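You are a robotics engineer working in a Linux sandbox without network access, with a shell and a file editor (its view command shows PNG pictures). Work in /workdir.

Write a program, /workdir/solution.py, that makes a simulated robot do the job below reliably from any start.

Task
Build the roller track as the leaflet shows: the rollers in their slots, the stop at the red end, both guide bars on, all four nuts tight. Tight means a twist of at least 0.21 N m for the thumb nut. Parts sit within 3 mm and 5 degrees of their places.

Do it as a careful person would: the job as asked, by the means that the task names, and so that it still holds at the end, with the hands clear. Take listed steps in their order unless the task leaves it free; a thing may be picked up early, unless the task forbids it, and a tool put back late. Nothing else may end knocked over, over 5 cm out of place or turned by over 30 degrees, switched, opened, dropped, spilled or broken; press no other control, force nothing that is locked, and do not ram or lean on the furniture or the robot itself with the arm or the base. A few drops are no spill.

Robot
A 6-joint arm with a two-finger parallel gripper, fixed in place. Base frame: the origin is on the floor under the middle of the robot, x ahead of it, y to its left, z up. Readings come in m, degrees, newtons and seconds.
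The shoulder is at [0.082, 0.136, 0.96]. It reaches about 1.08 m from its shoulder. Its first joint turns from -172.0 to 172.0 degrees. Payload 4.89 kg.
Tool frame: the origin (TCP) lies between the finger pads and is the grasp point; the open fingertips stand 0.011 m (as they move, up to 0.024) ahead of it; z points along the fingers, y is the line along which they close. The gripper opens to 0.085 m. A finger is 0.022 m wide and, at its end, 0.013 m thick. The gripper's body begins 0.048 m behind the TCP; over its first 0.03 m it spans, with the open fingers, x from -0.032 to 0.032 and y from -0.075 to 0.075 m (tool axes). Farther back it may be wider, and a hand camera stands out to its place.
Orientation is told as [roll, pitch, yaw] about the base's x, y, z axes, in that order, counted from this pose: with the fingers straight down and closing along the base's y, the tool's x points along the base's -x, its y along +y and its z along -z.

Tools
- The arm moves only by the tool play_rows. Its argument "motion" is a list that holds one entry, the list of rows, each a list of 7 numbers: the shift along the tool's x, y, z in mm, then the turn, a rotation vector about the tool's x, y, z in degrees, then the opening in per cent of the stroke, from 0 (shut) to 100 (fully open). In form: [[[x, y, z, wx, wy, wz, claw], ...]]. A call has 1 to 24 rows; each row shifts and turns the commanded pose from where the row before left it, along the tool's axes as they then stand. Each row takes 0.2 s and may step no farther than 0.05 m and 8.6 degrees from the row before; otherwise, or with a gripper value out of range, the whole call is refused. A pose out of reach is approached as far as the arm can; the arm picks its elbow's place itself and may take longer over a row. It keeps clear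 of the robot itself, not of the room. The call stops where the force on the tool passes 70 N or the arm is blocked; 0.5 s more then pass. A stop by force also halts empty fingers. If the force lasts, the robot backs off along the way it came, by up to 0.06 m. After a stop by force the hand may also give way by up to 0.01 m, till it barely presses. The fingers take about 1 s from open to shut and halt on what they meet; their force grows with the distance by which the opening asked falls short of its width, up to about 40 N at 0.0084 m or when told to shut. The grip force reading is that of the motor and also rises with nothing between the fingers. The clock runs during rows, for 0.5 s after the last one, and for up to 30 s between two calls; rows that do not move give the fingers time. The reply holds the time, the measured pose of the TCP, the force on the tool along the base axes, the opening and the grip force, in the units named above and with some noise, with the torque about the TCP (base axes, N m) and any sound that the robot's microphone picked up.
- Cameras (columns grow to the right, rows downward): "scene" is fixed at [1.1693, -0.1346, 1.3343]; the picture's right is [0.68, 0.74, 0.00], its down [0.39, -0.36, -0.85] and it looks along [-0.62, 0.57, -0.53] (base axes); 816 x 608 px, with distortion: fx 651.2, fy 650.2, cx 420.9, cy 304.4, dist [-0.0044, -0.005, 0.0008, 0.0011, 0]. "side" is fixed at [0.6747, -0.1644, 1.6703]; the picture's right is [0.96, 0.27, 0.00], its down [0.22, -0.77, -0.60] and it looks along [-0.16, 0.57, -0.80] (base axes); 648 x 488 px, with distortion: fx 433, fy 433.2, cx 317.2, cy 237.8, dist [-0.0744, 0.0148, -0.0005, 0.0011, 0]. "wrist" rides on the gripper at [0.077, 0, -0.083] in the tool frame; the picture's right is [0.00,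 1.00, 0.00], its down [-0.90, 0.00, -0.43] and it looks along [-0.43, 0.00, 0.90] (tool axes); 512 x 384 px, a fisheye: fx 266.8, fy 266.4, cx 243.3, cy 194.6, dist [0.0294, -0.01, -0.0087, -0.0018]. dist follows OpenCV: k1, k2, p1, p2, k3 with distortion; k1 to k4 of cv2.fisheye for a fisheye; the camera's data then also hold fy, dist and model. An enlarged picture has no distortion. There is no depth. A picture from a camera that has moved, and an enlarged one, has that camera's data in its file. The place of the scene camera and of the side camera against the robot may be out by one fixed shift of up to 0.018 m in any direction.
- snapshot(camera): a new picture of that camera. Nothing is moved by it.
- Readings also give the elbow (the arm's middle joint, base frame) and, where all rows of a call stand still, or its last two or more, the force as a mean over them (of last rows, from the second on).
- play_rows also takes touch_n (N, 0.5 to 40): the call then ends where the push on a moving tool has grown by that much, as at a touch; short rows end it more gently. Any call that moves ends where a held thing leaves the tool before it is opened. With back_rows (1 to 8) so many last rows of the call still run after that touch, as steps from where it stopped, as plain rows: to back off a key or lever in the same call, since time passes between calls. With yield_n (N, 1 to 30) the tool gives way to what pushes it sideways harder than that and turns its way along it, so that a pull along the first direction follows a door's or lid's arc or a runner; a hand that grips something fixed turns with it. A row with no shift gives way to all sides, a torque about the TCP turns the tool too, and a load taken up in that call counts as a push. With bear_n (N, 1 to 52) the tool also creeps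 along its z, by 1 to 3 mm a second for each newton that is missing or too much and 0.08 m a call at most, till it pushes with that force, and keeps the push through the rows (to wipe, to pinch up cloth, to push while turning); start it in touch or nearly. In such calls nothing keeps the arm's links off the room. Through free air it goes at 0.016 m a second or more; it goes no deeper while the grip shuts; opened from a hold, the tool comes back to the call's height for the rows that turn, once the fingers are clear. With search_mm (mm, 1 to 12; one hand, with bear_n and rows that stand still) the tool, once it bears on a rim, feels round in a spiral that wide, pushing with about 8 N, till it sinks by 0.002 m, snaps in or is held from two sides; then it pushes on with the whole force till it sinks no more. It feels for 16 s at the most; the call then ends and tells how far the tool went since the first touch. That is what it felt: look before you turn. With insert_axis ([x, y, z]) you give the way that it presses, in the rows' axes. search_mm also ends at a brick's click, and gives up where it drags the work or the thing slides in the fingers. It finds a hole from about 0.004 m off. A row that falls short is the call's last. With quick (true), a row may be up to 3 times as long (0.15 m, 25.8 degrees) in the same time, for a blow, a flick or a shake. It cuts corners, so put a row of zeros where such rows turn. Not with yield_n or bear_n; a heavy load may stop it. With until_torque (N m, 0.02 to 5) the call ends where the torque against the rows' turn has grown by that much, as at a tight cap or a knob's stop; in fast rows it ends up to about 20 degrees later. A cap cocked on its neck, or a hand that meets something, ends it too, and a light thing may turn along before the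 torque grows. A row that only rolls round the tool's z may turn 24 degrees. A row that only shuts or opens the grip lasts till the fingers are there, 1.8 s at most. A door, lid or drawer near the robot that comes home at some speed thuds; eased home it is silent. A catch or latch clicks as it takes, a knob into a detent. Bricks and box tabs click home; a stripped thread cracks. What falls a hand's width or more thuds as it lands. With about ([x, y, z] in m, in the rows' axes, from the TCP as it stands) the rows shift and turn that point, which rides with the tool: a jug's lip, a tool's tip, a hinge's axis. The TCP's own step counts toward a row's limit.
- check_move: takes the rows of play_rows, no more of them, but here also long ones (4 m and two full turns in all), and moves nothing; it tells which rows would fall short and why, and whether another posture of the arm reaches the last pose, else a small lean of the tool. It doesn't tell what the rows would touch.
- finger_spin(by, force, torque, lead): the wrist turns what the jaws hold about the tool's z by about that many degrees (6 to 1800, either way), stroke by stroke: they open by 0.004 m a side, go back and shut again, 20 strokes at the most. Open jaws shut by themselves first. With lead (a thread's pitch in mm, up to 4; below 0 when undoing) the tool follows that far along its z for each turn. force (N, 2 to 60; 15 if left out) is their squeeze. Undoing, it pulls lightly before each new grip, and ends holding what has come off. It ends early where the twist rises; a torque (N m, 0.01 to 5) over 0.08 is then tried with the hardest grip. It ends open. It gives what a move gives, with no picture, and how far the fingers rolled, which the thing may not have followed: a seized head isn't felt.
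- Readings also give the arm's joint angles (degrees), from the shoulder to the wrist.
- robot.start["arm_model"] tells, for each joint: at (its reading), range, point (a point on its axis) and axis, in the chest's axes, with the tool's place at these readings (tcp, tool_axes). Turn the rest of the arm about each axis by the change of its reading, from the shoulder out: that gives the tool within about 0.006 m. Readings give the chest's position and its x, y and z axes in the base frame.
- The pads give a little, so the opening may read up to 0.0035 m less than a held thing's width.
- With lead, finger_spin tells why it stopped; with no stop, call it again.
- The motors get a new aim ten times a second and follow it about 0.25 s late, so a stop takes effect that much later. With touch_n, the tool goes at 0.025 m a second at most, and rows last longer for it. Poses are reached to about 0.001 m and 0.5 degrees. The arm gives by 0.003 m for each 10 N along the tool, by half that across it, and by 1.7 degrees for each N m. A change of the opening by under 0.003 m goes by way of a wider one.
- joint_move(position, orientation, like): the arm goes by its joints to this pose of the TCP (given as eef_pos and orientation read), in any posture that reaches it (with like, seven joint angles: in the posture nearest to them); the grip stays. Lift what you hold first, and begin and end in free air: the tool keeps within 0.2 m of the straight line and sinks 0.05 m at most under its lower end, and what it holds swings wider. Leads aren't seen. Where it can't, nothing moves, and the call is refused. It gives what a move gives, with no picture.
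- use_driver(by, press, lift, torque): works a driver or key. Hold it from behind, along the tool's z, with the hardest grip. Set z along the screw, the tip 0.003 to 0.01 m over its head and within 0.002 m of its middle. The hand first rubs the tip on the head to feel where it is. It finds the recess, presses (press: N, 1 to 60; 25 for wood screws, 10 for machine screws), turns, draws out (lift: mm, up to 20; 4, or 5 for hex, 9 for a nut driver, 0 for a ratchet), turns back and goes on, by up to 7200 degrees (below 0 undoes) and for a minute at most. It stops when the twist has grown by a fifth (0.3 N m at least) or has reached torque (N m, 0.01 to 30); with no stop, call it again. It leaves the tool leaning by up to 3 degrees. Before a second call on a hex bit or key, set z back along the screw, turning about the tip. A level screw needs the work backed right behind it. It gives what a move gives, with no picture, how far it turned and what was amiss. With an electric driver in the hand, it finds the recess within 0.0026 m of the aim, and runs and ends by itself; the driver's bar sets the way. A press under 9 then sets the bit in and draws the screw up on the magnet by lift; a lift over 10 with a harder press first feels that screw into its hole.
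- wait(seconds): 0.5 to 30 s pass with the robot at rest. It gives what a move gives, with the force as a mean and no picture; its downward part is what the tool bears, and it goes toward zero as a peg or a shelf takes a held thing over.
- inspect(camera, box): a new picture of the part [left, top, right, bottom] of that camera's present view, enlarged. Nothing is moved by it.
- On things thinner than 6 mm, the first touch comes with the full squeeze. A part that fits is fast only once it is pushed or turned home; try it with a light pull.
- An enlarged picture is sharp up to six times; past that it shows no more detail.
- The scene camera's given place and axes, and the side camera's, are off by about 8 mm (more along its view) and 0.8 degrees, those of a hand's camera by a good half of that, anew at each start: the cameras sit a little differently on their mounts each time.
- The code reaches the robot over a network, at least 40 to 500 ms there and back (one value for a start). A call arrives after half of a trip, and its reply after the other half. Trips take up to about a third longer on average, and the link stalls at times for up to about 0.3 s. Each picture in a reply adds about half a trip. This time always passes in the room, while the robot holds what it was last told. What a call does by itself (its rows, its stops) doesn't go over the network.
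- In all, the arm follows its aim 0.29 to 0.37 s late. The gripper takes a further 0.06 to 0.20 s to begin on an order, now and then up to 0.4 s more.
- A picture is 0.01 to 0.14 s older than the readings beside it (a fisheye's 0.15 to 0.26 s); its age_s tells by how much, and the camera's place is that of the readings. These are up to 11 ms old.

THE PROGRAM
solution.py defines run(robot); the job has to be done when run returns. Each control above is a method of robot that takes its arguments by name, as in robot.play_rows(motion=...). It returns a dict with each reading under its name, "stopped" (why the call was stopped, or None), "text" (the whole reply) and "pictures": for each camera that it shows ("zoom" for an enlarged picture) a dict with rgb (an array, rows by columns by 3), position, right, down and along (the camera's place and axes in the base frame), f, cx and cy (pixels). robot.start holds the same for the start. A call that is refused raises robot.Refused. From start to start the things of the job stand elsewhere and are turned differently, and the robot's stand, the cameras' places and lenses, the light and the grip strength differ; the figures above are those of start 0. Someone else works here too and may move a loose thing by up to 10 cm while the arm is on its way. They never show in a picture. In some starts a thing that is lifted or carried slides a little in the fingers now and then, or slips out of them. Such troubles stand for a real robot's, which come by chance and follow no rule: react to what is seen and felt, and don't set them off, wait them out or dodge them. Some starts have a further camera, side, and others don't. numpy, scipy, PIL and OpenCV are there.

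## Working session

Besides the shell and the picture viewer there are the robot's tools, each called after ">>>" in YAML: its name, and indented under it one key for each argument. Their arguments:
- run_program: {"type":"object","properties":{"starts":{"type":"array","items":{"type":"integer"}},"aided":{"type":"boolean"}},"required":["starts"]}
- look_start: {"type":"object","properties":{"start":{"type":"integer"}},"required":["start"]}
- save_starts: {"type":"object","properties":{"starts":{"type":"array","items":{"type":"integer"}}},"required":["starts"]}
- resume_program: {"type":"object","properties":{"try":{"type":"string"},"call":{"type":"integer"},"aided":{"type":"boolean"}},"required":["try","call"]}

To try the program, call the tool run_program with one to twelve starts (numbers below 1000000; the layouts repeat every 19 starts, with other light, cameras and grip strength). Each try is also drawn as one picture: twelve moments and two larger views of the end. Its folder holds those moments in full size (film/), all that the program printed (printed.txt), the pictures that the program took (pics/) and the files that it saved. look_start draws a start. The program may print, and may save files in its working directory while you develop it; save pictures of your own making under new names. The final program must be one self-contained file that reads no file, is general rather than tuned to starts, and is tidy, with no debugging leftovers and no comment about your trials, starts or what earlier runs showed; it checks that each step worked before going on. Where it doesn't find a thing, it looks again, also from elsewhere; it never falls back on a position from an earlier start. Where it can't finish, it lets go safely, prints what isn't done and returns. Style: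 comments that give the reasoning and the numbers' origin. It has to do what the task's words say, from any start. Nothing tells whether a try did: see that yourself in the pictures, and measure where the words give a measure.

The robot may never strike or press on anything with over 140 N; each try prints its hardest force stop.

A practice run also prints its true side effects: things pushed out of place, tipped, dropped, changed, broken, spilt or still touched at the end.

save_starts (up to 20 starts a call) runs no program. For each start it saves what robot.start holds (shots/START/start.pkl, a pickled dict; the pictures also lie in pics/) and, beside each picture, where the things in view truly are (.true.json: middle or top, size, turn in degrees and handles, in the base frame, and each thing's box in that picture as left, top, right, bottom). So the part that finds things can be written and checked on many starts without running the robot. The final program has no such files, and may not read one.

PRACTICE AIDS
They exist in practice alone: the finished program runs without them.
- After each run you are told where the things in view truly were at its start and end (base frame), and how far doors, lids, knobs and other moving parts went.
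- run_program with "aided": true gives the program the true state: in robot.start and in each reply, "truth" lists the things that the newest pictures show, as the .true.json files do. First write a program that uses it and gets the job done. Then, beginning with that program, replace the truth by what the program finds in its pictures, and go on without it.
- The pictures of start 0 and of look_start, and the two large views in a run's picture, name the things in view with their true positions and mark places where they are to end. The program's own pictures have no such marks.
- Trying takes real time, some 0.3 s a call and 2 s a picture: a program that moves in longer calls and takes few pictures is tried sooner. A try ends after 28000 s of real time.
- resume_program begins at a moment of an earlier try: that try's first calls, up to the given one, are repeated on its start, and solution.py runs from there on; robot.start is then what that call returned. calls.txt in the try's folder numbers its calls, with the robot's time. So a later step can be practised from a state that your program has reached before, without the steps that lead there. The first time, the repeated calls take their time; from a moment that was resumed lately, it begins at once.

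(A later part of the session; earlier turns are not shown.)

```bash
        return True

    def fetch(self, kind, place):
        """Gets a part of this kind into the hand, the right way up."""
        for rough in self.candidates(kind, place):
            for _ in range(5):
                located = self.locate(kind, rough)
                if located is None:
                    break
                lying, rough, view = located
                if not self.pick(lying, rough, view):
                    continue
                self.loose[kind] = [pose for pose in self.loose[kind] if not same_part(kind, pose, rough)]
                # Only on the bench is a nut sure to have stood level.
                if lying is kind and (kind is not NUT or rough.p[2] < self.frame.p[2] + kind.half[2] + MM):
                    return
                rough = self.set_down()
        raise Failure(f"no loose {kind.name} was found that could be picked up")

'''+take+'''    def landing(self):
        """The nearest bare spot to set the load down: its pose there, and the tool's."""
        kind, held = self.load.kind, self.load.held
        # A part on its side is leaned past the point where it tips over, at 33 and 39 degrees.
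        leans = {TIPPED[NUT]: [(0, -50), (0, 50)], TIPPED[BAR]: [(-48, 0), (48, 0)]}.get(kind, [(0, 0)])
        margin = np.outer(kind.half[:2] + [8 * MM, 24 * MM], (-1, 1))  # for the fingers
        footprint, fixtures = grid(*margin, 0, 6 * MM), self.fixtures()
        spots = self.frame(grid((-0.4, 0.4), (0.14, 0.3), 0, 15 * MM))
        for spot in sorted(spots, key=lambda spot: np.linalg.norm(spot - self.arm.pose.p)):
            for yaw, (roll, pitch) in itertools.product((0, 180, 90, 270), leans):
                rest = Pose(spot, self.frame.R @ turn(UP, yaw))
                part = rest.nudged([0, 0, 0, roll, pitch, 0])
                body = cylinder(14 * MM, 9 * MM, 2) if kind is NUT else kind.body
                tool = part.raised(spot[2] - part(body)[:, 2].min()) @ held.inverse()
                if (tool.R[2, 0] > -0.3 and self.arm.reaches(tool) and self.is_bare(rest(footprint))
                        and clearance(tool.local(fixtures), 2 * kind.half[1] + 10 * MM) > 15 * MM):
                    return rest.raised(kind.half[2]), tool
        raise Failure(f"there is no room to set a {kind.name} down")

    def set_down(self):
        """Lays the load on the bench so that it comes to rest upright; gives where."""
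        rest, tool = self.landing()
        log("SET DOWN", show(self.frame.inverse() @ rest), show(self.frame.inverse() @ tool))  # DEV
        self.travel(tool.raised(0.02))
        self.arm.feel(tool.raised(-0.01), 3)
        self.arm.move(self.arm.pose.raised(2 * MM))  # the lower finger sinks as it opens
        self.release()
        return rest

'''+drag.rstrip()+'\n')
E
cat > src/60_job.py <<'E'
# ---------------------------------------------------------------------------- the job

NUT_OPENING = 2 * NUT.half[1] + 10 * MM
NUT_TOP = BAR_TOP + 2 * NUT.half[2]  # when it is screwed down
# The twists (N m) to reach in successive strokes. The task asks for 0.21, and the reading's noise
# may add 0.1. The pads slip at about 0.4, and a stroke in which they do only tightens the nut more.
TWISTS = (0.45, 0.4, 0.35, 0.32)


class Job(Picker):
    """Builds the parts in, in the leaflet's order."""

    def tool_for(self, place):
        """The tool pose that puts the held part in its place, the way round that has most room."""
        kind, held = self.load.kind, self.load.held
        obstacles = self.obstacles(kind, place)

        def cost(tool):
            gap = clearance(tool.local(obstacles), 2 * kind.half[1] + 6 * MM)
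            turned = Rotation.from_matrix(self.arm.pose.R.T @ tool.R).magnitude()
            return turned * kind.half[0] / 0.05 - min(gap / MM, 3) + 99 * (not self.arm.reaches(tool))

        return min((place.nudged([0, 0, 0, 0, 0, yaw]) @ held.inverse()
                    for yaw in range(0, 360, 15 if kind is NUT else 180)), key=cost)

    def measure_load(self):
        """Measures the held part anew, since it may have slid."""
        kind, held = self.load.kind, self.load.held
        if not self.holds(kind):
            raise Mishap("it has left the fingers")
        view = self.close_up(kind, self.arm.pose @ held)
        part = measure(kind, [view], view.tool @ held, [4, 0.5, 2, 0.01 if kind is ROLLER else 0.5, 6, 0.5])
        log("in hand", show(part and view.tool.inverse() @ part), self.arm.width / MM)  # DEV
        if kind is NUT and (part is None or np.linalg.norm(view.tool.local(part.p) - held.p) > 1.6 * MM):
            raise Mishap("it has slid, and its ring does not tell which way")
        if part is not None:
            self.load.held = view.tool.inverse() @ part

    def seat(self, place):
        """Lowers the held part into its place, and lets go."""
        arm, kind = self.arm, self.load.kind
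        # It is measured where nothing of its own colour lies behind it.
        aside = -unit(place.p - self.frame.p) * [1, 1, 0] * (0.06 if kind in (STOP, BAR) else 0.0)
        above = 0.03 if kind is NUT else 0.06
        for miss in ((0, 0), (0, 0), (1.5, 0), (-1.5, 0)):
            self.travel(self.tool_for(place).shifted(aside + above * UP))
            self.measure_load()
            tool = self.tool_for(place.nudged([*miss, 0, 0, 0, 0]))
            arm.move(tool.raised(above), tool.raised(kind.entry), stride=15 * MM)
            arm.settle(tool.raised(kind.entry))
            arm.feel(tool.raised(-3 * MM), 5)
            log("seat", (arm.pose.p - tool.p) @ self.frame.R / MM, arm.force, np.array(arm.reply["ft_torque"]), arm.reply["stopped"] and "touched")  # DEV
            enough = tool.p[2] + (1.5 if kind is NUT else 4) * MM  # a rim would hold it 7 mm higher
            if kind is NUT and arm.pose.p[2] > enough:  # the bore has only 1 mm of play
                arm.search(3.5 * MM)
                log("search", (arm.pose.p - tool.p) @ self.frame.R / MM, arm.force, arm.reply["stopped"])  # DEV
            if arm.pose.p[2] < enough:
                return self.release()
            arm.move(arm.pose.raised(kind.entry), stride=15 * MM)
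        raise Mishap("it does not go into its place")

    def shows(self, view, kind, place):
        """Whether this view shows such a part in this place."""
        if kind is NUT:
            nut = slide_to_ring(view, place)
            log("shows nut", show(nut and place.inverse() @ nut))  # DEV
            return nut is not None and np.linalg.norm(nut.p - place.p) < 4 * MM
        cover = ndimage.binary_erosion(view.cover(place(kind.body)), iterations=2) & ~view.hidden
        filled = ndimage.binary_fill_holes(view.colours[kind.colour])[cover]
        log("shows", kind.name, len(filled), float(filled.mean()))  # DEV
        return len(filled) > 100 and filled.mean() > 0.75

    def sits(self, kind, place):
        """Whether the part just let go lies properly."""
        view = self.close_up(kind, place)
        if kind is not ROLLER:
            return self.shows(view, kind, place)
        # An end that rests on a rail tilts a roller by 4 degrees and lifts it by 6 mm.
        roller, _ = fit_part(kind, [view], place, [3, 3, 6, 0.01, 4, 3])
        log("sits roller", show(roller and place.inverse() @ roller))  # DEV
        return (roller is not None and np.all(np.abs(place.local(roller.p)) < [6 * MM, 3 * MM, 6 * MM])
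                and np.linalg.norm(swing(roller.R[:, 0], place.R[:, 0])) < 3)

    def over_stud(self, place, tips, yaw):
        """The tool upright round a nut, its tips at this height; yaw 0 shuts along the frame."""
        x, y, _ = self.frame.local(place.p)
        point = self.frame([x, y, tips + tip_reach(2 * NUT.half[1])])
        tools = [Pose(point, tool_axes(heading(self.frame.R[:, 1]) + yaw + half)) for half in (0, 180)]
        return min(tools, key=lambda tool: abs(self.arm.posture(tool)[1]))

    def come_down(self, tool):
        """Lowers the open fingers round the nut on a stud."""
        self.arm.grip(NUT_OPENING)
        self.travel(tool.raised(0.03))
        self.arm.feel(tool, 4)
        if self.arm.pose.p[2] - tool.p[2] > 3 * MM:
            raise Mishap("the fingers do not go round it")
        self.arm.settle(tool)

    def run_down(self, place):
        """Spins a nut down until it meets the bar; that takes six turns."""
        arm = self.arm
        near_stop = self.frame.local(place.p)[0] > 0  # there the fingers sweep over the stop
        tool = self.over_stud(place, (STOP_TOP if near_stop else BAR_TOP + 5 * MM) + 1.5 * MM, 0)
        self.come_down(tool)
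        for _ in range(8):  # in stages, since the tool follows the thread down
            stopped = arm.spin(450)
            log("spin", (arm.pose.p - tool.p) @ self.frame.R / MM, split(arm.pose.R)[0], arm.reply["fingers rolled"], stopped, self.true_nut(place))  # DEV
            if stopped:
                break
            arm.settle(Pose(tool.p, tool_axes(split(arm.pose.R)[0])))
        arm.grip(NUT_OPENING)
        arm.back_off(30 * MM)

    def true_nut(self, place):  # DEV
        return [(t["centre"][2], t["yaw"]) for t in self.arm.reply.get("truth", []) if t["name"] == "thumb nut" and np.linalg.norm(t["centre"] - place.p) < 0.03]  # DEV

    def turn_tight(self, place):
        """Turns a nut on with a deep, hard grip; says if the twist was reached.

        The fingers keep to the quarter turn in which they clear the stop.
        """
        arm, tight = self.arm, False
        tool = self.over_stud(place, BAR_TOP + 3 * MM, 45 * np.sign(self.frame.local(place.p)[1]) + 30)
        self.come_down(tool)
        for twist in TWISTS:
            arm.settle(tool)
            arm.grip(0.0)
            if not self.holds(NUT):
                raise Mishap("it is not on its stud")
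            tight = arm.turn_until(48, twist)
            log("turn", twist, tight, wrap(split(tool.R)[0] - split(arm.pose.R)[0]), arm.reply["finger_force"], self.true_nut(place))  # DEV
            arm.play([[0, 0, 0, 0, 0, 2]] * 6)  # the hand springs back a little at the stop
            arm.grip(NUT_OPENING)
            if tight:
                break
        arm.back_off(30 * MM)
        return tight

    def nut_top(self, place):
        """How high the top of a nut is, by touch."""
        tool = self.over_stud(place, NUT_TOP, 0)
        self.arm.grip(0.0)
        self.travel(tool.raised(0.02))
        self.arm.feel(tool.raised(-3 * MM), 3)
        top = self.frame.local(self.arm.pose.p)[2] - tip_reach(0.0)
        self.arm.back_off(30 * MM)
        log("nut top", top / MM, self.true_nut(place))  # DEV
        return top

    def tighten(self, place):
        """A nut is tight only if it also lies on the bar: a jammed one resists just as well."""
        log("START", self.true_nut(place))  # DEV
        for _ in range(3):
            self.run_down(place)
            if self.turn_tight(place) and abs(self.nut_top(place) - NUT_TOP) < 1 * MM:
                return
        raise Failure("a thumb nut does not go tight")

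    def empty_hand(self):
        arm = self.arm
        arm.play([np.zeros(6)] * 3)
        if self.load is not None and arm.width > 5 * MM:
            kind = self.load.kind
            self.loose.get(kind, []).append(self.set_down())
        self.load = None
        arm.grip(max(arm.width + 6 * MM, arm.claw / 100 * FULL_OPENING))
        arm.move(self.aloft(arm.pose), stride=15 * MM)

    def build_in(self, kind, place):
        set_on = place.raised(THREAD_START - BAR_TOP) if kind is NUT else place
        seated = False
        for attempt in range(8):
            try:
                if attempt:
                    self.empty_hand()
                    self.survey()  # wherever the part is now, it has to be found again
                if not (seated and kind is NUT and self.nut_top(place) > NUT_TOP - 2 * MM):
                    seated = False
                    self.fetch(kind, place)
                    self.seat(set_on)
                    seated = True
                    if not self.sits(kind, set_on):
                        raise Mishap("it does not sit in its place")
                if kind is NUT:
                    self.tighten(place)
                log("BUILT", kind.name, self.arm.reply["time_s"])  # DEV
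                return self.built.append((kind, place))
            except Mishap as mishap:
                log("MISHAP", str(mishap)[:50], show(self.frame.inverse() @ self.arm.pose), self.arm.width / MM, self.arm.reply["time_s"])  # DEV
                print(f"Beginning again with a {kind.name}: {mishap}")
        raise Failure(f"a {kind.name} could not be built in")

    def look_over(self):
        """Looks at all that is built in, and strikes off what is no longer in its place."""
        self.arm.grip(FULL_OPENING)
        views = [self.look_at([x, 0, 0], 0.28, 0, 0) for x in (-0.135, 0, 0.135)]
        self.built = [(kind, place) for kind, place in self.built if self.shows(
            min(views, key=lambda view: np.linalg.norm(view.camera.p - place.p)), kind, place)]

    def steps(self):
        """The parts and their places, in the leaflet's order."""
        # Each four rollers go in from the middle outward, so none is carried over the others.
        axle = SLOT_FLOOR + 4 * MM
        steps = [(ROLLER, self.place(x, 0, axle, 90)) for x in (*SLOT_X[3::-1], *SLOT_X[4:8])]
        steps += [(STOP, self.place(SLOT_X[8], 0, STOP_TOP - STOP.half[2], 90))]
        steps += [(BAR, self.place(0, y, BAR_TOP - BAR.half[2], 0)) for y in (-RAIL_Y, RAIL_Y)]
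        return steps + [(NUT, self.place(x, y, NUT_TOP - NUT.half[2], 0))
                        for x in (STUD_X, -STUD_X) for y in (RAIL_Y, -RAIL_Y)]

    def build(self):
        self.find_frame()
        self.survey()
        steps = self.steps()
        for count in (9, 11, 15):  # before the bars cover them, before the nuts, and at the end
            for _ in range(3):
                for step in steps[:count]:
                    if step not in self.built:
                        self.build_in(*step)
                self.look_over()
                if len(self.built) == count:
                    break
            else:
                raise Failure("the parts do not stay in their places")

    def give_up(self, reason):
        missing = [kind.name for kind in [ROLLER] * 8 + [STOP] + [BAR] * 2 + [NUT] * 4]
        for kind, _ in self.built:
            missing.remove(kind.name)
        print(f"Not finished: {reason}. Still to be built in: {', '.join(missing)}.")
        log("FAILED", reason)  # DEV
        if self.frame is not None:
            with suppress(Failure, Mishap, self.robot.Refused):
                self.empty_hand()


def run(robot):
    job = Job(robot)
    try:
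        job.build()
    except (Failure, Mishap, robot.Refused) as reason:
        job.give_up(reason)
E
sed -i 's/^import itertools$/import itertools\nfrom contextlib import suppress/' src/00_head.py
python3 - <<'E'
p='/workdir/dev/lg.sh'
open(p,'w').write('''#!/bin/bash
# digest of the logs: only what is unusual
for d in "$@"; do python3 - $d <<'P'
import sys,re
L=open(sys.argv[1]+'/log.txt').read().split('\\n');n=1;out=[];past=[];ff=0
def nums(s): return [float(x) for x in re.findall(r'-?\\d+\\.?\\d*(?:e[-+]\\d+)?',s)]
lift=None;trials=0
for l in L:
    w=l.split(' ')[0];v=nums(l);add=lambda t=l:out.append(f'#{n} '+t)
    if w=='BUILT': n+=1
    elif w=='START': y0=v[1] if v else None;turns=[]
    elif w=='turn': turns.append('%d'%v[1]);ff=v[2]
    elif w=='nut':
        past.append('%.1f/%s/%s'%(v[0],'+'.join(turns),'%d'%((y0-v[2])%360) if y0 is not None and len(v)>2 else '?'))
    elif w=='sits':
        if 'None' in l or abs(v[2])>3.8 or abs(v[4])>2.2 or abs(v[0])>3.5: add()
    elif w=='shows':
        if 'None' in l or ('nut' not in l and v[-1]<.88) or ('nut' in l and max(map(abs,v[:2]))>2): add()
    elif w=='lifted': lift=v
    elif w=='in':
        if 'None' in l or abs(v[0]-lift[0])>2 or abs(v[2]-lift[2])>2.8 or abs(v[4]-lift[4])>2.5: add(l+' was '+str(lift[:5]))
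    elif w in('seat','search'):
        if abs(v[2])>2 or w=='search': add(w+' '+str(v[:3]))
    elif w=='take:':
        if 'touched' in l: add('take '+str(v[:3]))
    elif l.startswith('  trial'): trials+=1
    elif w in('locate','near'):
        if 'None' in l or 'False' in l or trials>1: add(l+f' t{trials}')
        trials=0
    elif w=='frame': out.append('agree %.2f'%v[-1])
    elif w=='survey': add(l[:20])
    elif w in('drag','empty'): add(l[:50])
    elif w.isupper(): add()
print('==',sys.argv[1],'built',n-1,'top/turns/past',*past,'grip',ff)
print(' | '.join(re.sub(r' +',' ',o).replace(',','')[:150] for o in out[:50]))
P
done
''')
E
./build.sh; python3 -m pyflakes solution.py 2>/dev/null; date
```

```text
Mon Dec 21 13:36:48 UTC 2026
```

```bash
cd /workdir && wc -l src/*.py && ls runs | tail -20
```

```text
  154 src/00_head.py
  112 src/10_camera.py
  151 src/20_arm.py
  288 src/25_parts.py
  158 src/30_frame.py
  108 src/40_room.py
  238 src/50_bench.py
  174 src/55_pick.py
  242 src/60_job.py
 1625 total
015_start4
016_start4
017_start4
018_start4
019_start0
019_start1
019_start2
019_start3
020_start1
020_start10
020_start3
020_start5
020_start6
020_start7
020_start8
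020_start9
021_start5
022_start5
023_start5
024_start5
```

```bash
cd /workdir && cat src/00_head.py src/10_camera.py src/20_arm.py
```

```text
"""Builds the roller track: eight rollers, the end stop, two guide bars, four thumb nuts.

The wrist camera is first calibrated on the track's frame, which also gives the frame's place.
Each part is then found, looked at again just before the grasp, measured once more in the
hand, set in by touch, and checked in a picture. Lengths are in m, angles in degrees.
"""
import itertools
from contextlib import suppress
from dataclasses import dataclass
from functools import cached_property

import cv2
import numpy as np
from scipy import ndimage
from scipy.optimize import least_squares
from scipy.spatial.transform import Rotation

MM = 0.001
UP = np.array([0.0, 0.0, 1.0])
BENCH_HEIGHT = 0.74  # a standard bench; only the first guess of the calibration

# The frame, measured in close pictures. Its axes: origin on the bench under its middle,
# x toward the red end, z up.
SLOT_X = np.arange(-4, 5) * 45 * MM  # eight roller slots, then the stop's
SLOT_FLOOR = 32 * MM
RAIL_Y, RAIL_HALF_WIDTH, RAIL_HALF_LENGTH, RAIL_TOP = 91 * MM, 11 * MM, 200 * MM, 45 * MM
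RAIL_INNER = RAIL_Y - RAIL_HALF_WIDTH
STUD_X, STUD_TOP = 157.5 * MM, 74 * MM
STOP_TOP, BAR_TOP = 74 * MM, 61 * MM  # when they are built in
THREAD_START = 67 * MM  # a nut's foot drops this low on its stud before the thread takes it
CROSS_PIECES = [(-170 * MM, 15 * MM, 5.5 * MM), (0.0, 15 * MM, 5.5 * MM),  # x, half width, top
                (180 * MM, 12 * MM, SLOT_FLOOR)]  # the last is the red one


class Failure(Exception):
    """The job cannot be finished."""


class Mishap(Exception):
    """A step went wrong, and may be begun again."""


# ---------------------------------------------------------------------------- geometry

def unit(vector):
    return vector / np.maximum(np.linalg.norm(vector, axis=-1, keepdims=True), 1e-12)


def wrap(angle):
    return (angle + 180.0) % 360.0 - 180.0


def turn(axis, angle):
    return Rotation.from_rotvec(np.asarray(axis, float) * angle, degrees=True).as_matrix()


def heading(vector):
    return np.degrees(np.arctan2(vector[1], vector[0]))


def level(angle):
    """The level unit vector with this heading."""
    return turn(UP, angle)[:, 0]


def swing(start, end):
    """The rotation vector of the shortest turn from one direction to another."""
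    axis = np.cross(start, end)
    return unit(axis) * np.degrees(np.arctan2(np.linalg.norm(axis), np.dot(start, end)))


def soften(misses, scale):
    """Misses whose squares grow only slowly beyond scale, so that stray points count little."""
    return np.sign(misses) * scale * np.sqrt(np.log1p((misses / scale) ** 2))


class Pose:
    """A place p and axes R (as columns); it maps its own coordinates to the outer ones."""

    def __init__(self, p, R):
        self.p, self.R = np.array(p, float), np.array(R, float)

    def __call__(self, points):
        return np.asarray(points, float) @ self.R.T + self.p

    def __matmul__(self, other):
        return Pose(self(other.p), self.R @ other.R)

    def inverse(self):
        return Pose(-self.R.T @ self.p, self.R.T)

    def local(self, points):
        return (np.asarray(points, float) - self.p) @ self.R

    def shifted(self, shift):
        return Pose(self.p + shift, self.R)

    def raised(self, height):
        return self.shifted(height * UP)

    def nudged(self, step):
        """Shifted (mm) and turned (degrees) along its own axes."""
        return self @ Pose(np.asarray(step[:3]) * MM, turn(step[3:], 1.0))


ORIGIN = Pose([0, 0, 0], np.eye(3))
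FINGERS_DOWN = np.diag([-1.0, 1.0, -1.0])


def tool_axes(yaw, lean=(0.0, 0.0, 0.0)):
    """Fingers down and the camera looking toward yaw, then leaned by a rotation vector."""
    return turn(lean, 1.0) @ turn(UP, yaw) @ FINGERS_DOWN


def lean_toward(direction, angle):
    """The lean that swings the fingertips toward this heading."""
    return np.cross(-UP, level(direction)) * angle


def box(xs, ys, zs):
    return np.array(list(itertools.product(xs, ys, zs)), float)


def rounded_box(half, radius):
    corner = np.asarray(half) - radius + radius * unit(box((0, 1), (0, 1), (0, 1))[1:])
    return np.vstack([signs * corner for signs in box((-1, 1), (-1, 1), (-1, 1))])


def cylinder(radius, half_length, axis):
    """Two rings of points; the axis is x (0) or z (2)."""
    rings = [[radius * np.cos(a), radius * np.sin(a), z] for z in (-half_length, half_length)
             for a in np.arange(32) * np.pi / 16]
    return np.roll(rings, 1 if axis == 0 else 0, axis=1)


# ---------------------------------------------------------------------------- the hand

FULL_OPENING = 85.6 * MM
FINGER_HALF_WIDTH, FINGER_THICKNESS = 11 * MM, 13 * MM


def tip_reach(opening):
    """How far the fingertips stand ahead of the TCP, found by touching the bench."""
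    return np.interp(opening / MM, [0, 15, 30, 43, 60, 85], [23.9, 24.2, 23.6, 22.1, 18.8, 10.8]) * MM


def hand_outline(opening):
    """Convex bodies that cover the hand in the wrist camera's picture, in the tool's axes."""
    inner, tip = opening / 2 / MM, tip_reach(opening) / MM
    finger = box((-11.5, 11.5), (inner - 0.3, inner + 15), (tip - 38, tip + 1))
    knuckle = box((-19, 19), (inner + 4, inner + 34), (tip - 50, tip - 32))
    links = np.vstack([box((-19, 19), (inner + 3, inner + 45), (tip - 45,)), box((-19, 19), (8, 78), (-60,))])
    palm = box((-32, 15), (-40, 40), (-60, -50))
    return [body * [1, side, 1] * MM for body in (finger, knuckle, links) for side in (-1, 1)] + [palm * MM]
# ---------------------------------------------------------------------------- pictures

class View:
    """A picture with its camera; the camera's axes are right, down and along."""

    def __init__(self, picture, tint=(1.0, 1.0, 1.0)):
        self.tint = np.asarray(tint, np.float32)  # the bench's colour, which counts as grey
        self.tool, self.opening = None, 0.0  # the hand, in a picture of the wrist camera
        self.rgb = np.ascontiguousarray(picture["rgb"])
        axes = np.array([picture["right"], picture["down"], picture["along"]], float).T
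        self.stated = Pose(picture["position"], Rotation.from_matrix(axes).as_matrix())
        self.camera = self.stated
        self.focal = np.array([picture["f"], picture.get("fy", picture["f"])])
        self.centre = np.array([picture["cx"], picture["cy"]])
        # The fixed cameras only give a first hint, so their slight distortion is ignored.
        self.fisheye = np.array(picture["dist"]) if picture.get("model") == "fisheye" else None
        self.size = np.array(self.rgb.shape[1::-1])

    def _bend(self, angle):
        return angle * (1 + np.polyval([*self.fisheye[::-1], 0.0], angle ** 2))

    def project(self, points, camera=None):
        seen = (camera or self.camera).local(points)
        flat, depth = seen[..., :2], seen[..., 2:]
        if self.fisheye is None:
            return flat / np.maximum(depth, MM) * self.focal + self.centre
        angle = np.arctan2(np.linalg.norm(flat, axis=-1, keepdims=True), depth)
        return unit(flat) * self._bend(np.minimum(angle, 1.3)) * self.focal + self.centre

    def flatten(self, pixels):
        """Where the pixels' rays meet the plane one unit ahead of the camera."""
        flat = (np.asarray(pixels, float) - self.centre) / self.focal
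        if self.fisheye is None:
            return flat
        radius = np.linalg.norm(flat, axis=-1, keepdims=True)
        angle = radius
        for _ in range(6):
            angle = angle + radius - self._bend(angle)
        return unit(flat) * np.tan(np.minimum(angle, 1.3))

    def rays(self, pixels):
        flat = self.flatten(pixels)
        return unit(np.concatenate([flat, np.ones_like(flat[..., :1])], axis=-1)) @ self.camera.R.T

    def at_height(self, pixels, height):
        rays = self.rays(pixels)
        drop = np.minimum(rays[..., 2:], -0.05)  # rays to the horizon end far away
        return self.camera.p + rays * (height - self.camera.p[2]) / drop

    def inside(self, pixels, margin=2):
        return np.all((pixels >= margin) & (pixels <= self.size - 1 - margin), axis=-1)

    def sees(self, points, margin=2):
        pixels = self.project(points)
        column, row = np.moveaxis(np.clip(np.round(pixels), 0, self.size - 1).astype(int), -1, 0)
        return self.inside(pixels, margin) & ~self.hidden[row, column]

    @cached_property
    def balanced(self):
        return cv2.GaussianBlur(self.rgb.astype(np.float32), (0, 0), 0.7) / self.tint

    @cached_property
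    def hidden(self):
        """Where the hand or the lens's rim covers the picture."""
        mask = np.zeros(self.size[::-1], np.uint8)
        if self.fisheye is not None:
            rows, columns = np.indices(mask.shape)
            mask[np.hypot(columns - self.centre[0], rows - self.centre[1]) > self.focal[0]] = 1
        if self.tool is not None:
            for corners in hand_outline(self.opening):
                self.paint(mask, self.tool(corners))
        return mask > 0

    @cached_property
    def colours(self):
        """Masks by the ratios of red and blue to green, which shade and brightness don't alter."""
        red, green, blue = np.moveaxis(np.log(self.balanced + 6), 2, 0)  # 6 calms dark pixels
        warm, cool = red - green, blue - green
        light, grey = self.balanced.mean(axis=2), np.hypot(warm, cool) < 0.2
        bench = np.percentile(light[grey & ~self.hidden], 60) if np.any(grey & ~self.hidden) else 0.0
        masks = {"blue": cool - warm > 0.42,
                 "red": warm + 0.6 * cool > 0.45,
                 "yellow": (cool < -0.4) & (warm < -0.29 * cool),
                 "brass": (warm - cool > 0.2) & (cool < -0.12),
                 "paper": (warm > 0.035) & (np.abs(cool) < 0.12),
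                 "grey": grey, "bare": grey & (light > 0.65 * bench),
                 "black": (np.hypot(warm, cool) < 0.35) & (light < 0.45 * bench)}
        return {name: mask & ~self.hidden for name, mask in masks.items()}

    def paint(self, mask, corners, value=1):
        """Fills the picture of the convex body with these corners."""
        pixels = np.clip(self.project(corners), -4000, 4000)
        if self.fisheye is not None:  # straight edges bend, so follow them in steps
            ring = corners[cv2.convexHull(pixels.astype(np.float32), returnPoints=False)[:, 0]]
            pixels = self.project(np.linspace(ring, np.roll(ring, -1, axis=0), 9, axis=1))
            cv2.fillPoly(mask, [np.round(pixels.reshape(-1, 2)).astype(np.int32)], value)
        else:
            cv2.fillConvexPoly(mask, cv2.convexHull(np.round(pixels).astype(np.int32)), value)
        return mask

    def cover(self, corners):
        return self.paint(np.zeros(self.size[::-1], np.uint8), corners) > 0


def sample(image, pixels):
    """The image's values at a 2-D array of pixels, interpolated; 0 outside."""
    pixels = np.clip(pixels, -9, 9999).astype(np.float32)
    return cv2.remap(image, pixels[..., 0], pixels[..., 1], cv2.INTER_LINEAR)


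def widened(mask, pixels):
    return cv2.dilate(mask.astype(np.uint8), np.ones((2 * pixels + 1,) * 2, np.uint8)) > 0
# ---------------------------------------------------------------------------- the arm

def split(R):
    """The yaw and the lean of these tool axes; the inverse of tool_axes."""
    lean = swing(-UP, R[:, 2])
    return heading((turn(lean, -1.0) @ R @ FINGERS_DOWN)[:, 0]), lean


class Arm:
    """Straight moves of the tool, the grip, and pictures of the wrist camera."""

    def __init__(self, robot):
        self.robot, self.claw = robot, 100.0
        self._note(robot.start)
        self.rim = View(robot.start["pictures"]["wrist"])  # the lens, for aiming enlargements
        self.lens = self.pose.inverse() @ self.rim.stated
        self.mount = ORIGIN  # the camera's true pose within its stated one, once calibrated
        self.tint = np.ones(3)
        # The links' lengths, from the joints' axes in the robot's own model.
        model = robot.start["arm_model"]
        points, axes = np.array(model["point"]), np.array(model["axis"])
        self.shoulder = points[0] + robot.start["chest position"]
        self.sideways = (model["tcp"] - points[0]) @ axes[1]
        in_plane = points - np.outer(points @ axes[1], axes[1])
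        self.span = sum(np.linalg.norm(in_plane[i] - in_plane[j]) for i, j in ((1, 3), (3, 4)))
        self.wrist_link = np.linalg.norm(np.cross(points[6] - points[5], axes[6]))
        self.hand_length = (model["tcp"] - points[5]) @ axes[6]

    def _note(self, reply):
        self.reply, self.width = reply, reply["grip_width"]
        if "passed its limit" in (reply.get("stopped") or ""):  # DEV
            import traceback  # DEV
            log("FORCE", [f.name for f in traceback.extract_stack()[-6:]], reply["time_s"])  # DEV
        self.force = np.array(reply.get("mean force", reply["contact_force"]), float)
        turned = Rotation.from_euler("xyz", reply["orientation"], degrees=True).as_matrix()
        self.pose = Pose(reply["eef_pos"], turned @ FINGERS_DOWN)
        return reply

    def posture(self, pose):
        """The first and the last joint's angle at this pose, and the reach left to spare."""
        wrist = pose([0, 0, -self.hand_length]) - self.shoulder
        radius = max(np.hypot(*wrist[:2]), 2 * self.sideways)
        first = heading(wrist) - np.degrees(np.arcsin(self.sideways / radius))
        link = unit(np.cross(pose.R[:, 2], level(first + 90)))
        inner = wrist - self.sideways * level(first + 90) - self.wrist_link * link
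        last = -heading(pose.R.T @ -link)
        return first, last, self.span - np.linalg.norm(inner)

    def reaches(self, pose):
        """A nearly straight arm moves poorly, so 8 mm of the reach stay unused."""
        _, last, spare = self.posture(pose)
        return spare > 8 * MM and abs(last) < 168

    def within_reach(self, pose):
        """The pose, drawn toward the shoulder as far as the arm needs it."""
        inward = -level(heading(pose.p - self.shoulder))
        for _ in range(3):
            pose = pose.shifted(inward * max(0.0, 10 * MM - self.posture(pose)[2]))
        return pose

    def play(self, steps, **options):
        """Plays steps (mm, degrees) with the present grip; gives why it stopped, or None."""
        rows = [[*map(float, step), float(self.claw)] for step in steps]
        for start in range(0, len(rows), 24):
            if self._note(self.robot.play_rows(motion=[rows[start:start + 24]], **options))["stopped"]:
                break
        return self.reply["stopped"]

    def steps(self, targets, stride):
        """Steps through the targets, turning the way that keeps the last joint in its range."""
        steps, start = [], self.pose
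        for target in targets:
            (yaw, lean), (end_yaw, end_lean) = split(start.R), split(target.R)
            (first, last, _), (end_first, end_last, _) = self.posture(start), self.posture(target)
            by_joints = (end_first - first) - (end_last - last)
            spin = by_joints + wrap(end_yaw - yaw - by_joints)
            angle = np.hypot(spin, np.linalg.norm(end_lean - lean))
            count = int(np.ceil(max(np.linalg.norm(target.p - start.p) / stride, angle / 8, 1e-9)))
            here = start
            for share in np.arange(1, count + 1) / count:
                there = Pose(start.p + share * (target.p - start.p),
                             tool_axes(yaw + share * spin, lean + share * (end_lean - lean)))
                step = here.inverse() @ there
                steps.append([*step.p / MM, *Rotation.from_matrix(step.R).as_rotvec(degrees=True)])
                here = there
            start = target
        return steps

    def move(self, *targets, stride=45 * MM):
        """Moves through free air, and comes to rest."""
        stopped = self.play(self.steps(targets, stride) + [np.zeros(6)] * 2)
        if stopped or np.linalg.norm(self.pose.p - targets[-1].p) > 15 * MM:
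            raise Mishap(stopped or "a move fell short")

    def settle(self, target, tolerance=0.3 * MM):
        """The joints stick by about a millimetre, but the readings are true: correct by them."""
        for _ in range(5):
            miss = target.inverse() @ self.pose
            angle = Rotation.from_matrix(miss.R).magnitude()
            if np.hypot(*miss.p[:2]) < tolerance > abs(miss.p[2]) / 2 and angle * 0.1 < tolerance:
                break
            self.move(target, stride=10 * MM)

    def back_off(self, distance):
        self.move(self.within_reach(self.pose.nudged([0, 0, -distance / MM, 0, 0, 0])), stride=15 * MM)

    def feel(self, target, force):
        """Moves slowly toward the target until the push grows by force; says if it did."""
        return bool(self.play(self.steps([target], 5 * MM), touch_n=force))

    def grip(self, opening):
        self.claw = float(np.clip(100 * opening / FULL_OPENING, 0, 100))
        return self.play([np.zeros(6)] * 3)

    def search(self, radius):
        """Bears down on the rim of a hole, and feels round for the hole."""
        self.play([np.zeros(6)] * 3, bear_n=6, search_mm=radius / MM, insert_axis=(-UP @ self.pose.R).tolist())

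    def spin(self, angle):
        """Spins an M6 nut with a light grip; gives why it stopped early, or None."""
        self._note(self.robot.finger_spin(by=angle, force=15, torque=0.08, lead=1.0))
        self.claw = 100 * self.width / FULL_OPENING
        return self.reply["stopped"]

    def turn_until(self, angle, torque):
        """Turns clockwise at 10 degrees a second; says if the twist reached this torque."""
        twist = np.mean([self.robot.wait(seconds=0.5)["ft_torque"][2] for _ in range(4)])  # it is noisy
        stopped = self.play([[0, 0, 0, 0, 0, 2]] * (angle // 2), until_torque=max(0.1, float(torque - twist)))
        return "torque" in (stopped or "")

    def _view(self, picture):
        view = View(picture, self.tint)
        view.camera = view.stated @ self.mount
        view.tool, view.opening = view.stated @ self.lens.inverse(), self.width
        return view

    def picture(self):
        return self._view(self.robot.snapshot(camera="wrist")["pictures"]["wrist"])

    def close_up(self, point, half):
        """An enlarged picture round this point, half so many pixels to each side."""
        pixel = self.rim.project(np.asarray(point), self.pose @ self.lens @ self.mount)
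        pixel = np.clip(pixel, half, self.rim.size - half).astype(int)
        area = [int(edge) for edge in (*(pixel - half), *(pixel + half))]
        return self._view(self.robot.inspect(camera="wrist", box=area)["pictures"]["zoom"])

    def vantage(self, point, height, yaw, slant=10.0, lean=0.0):
        """The tool pose whose camera sees the point from this height, slant degrees ahead."""
        R = tool_axes(yaw, lean_toward(yaw, lean))
        camera = point + height * (UP - np.tan(np.radians(slant)) * level(yaw))
        return Pose(camera - R @ self.lens.p, R)
```

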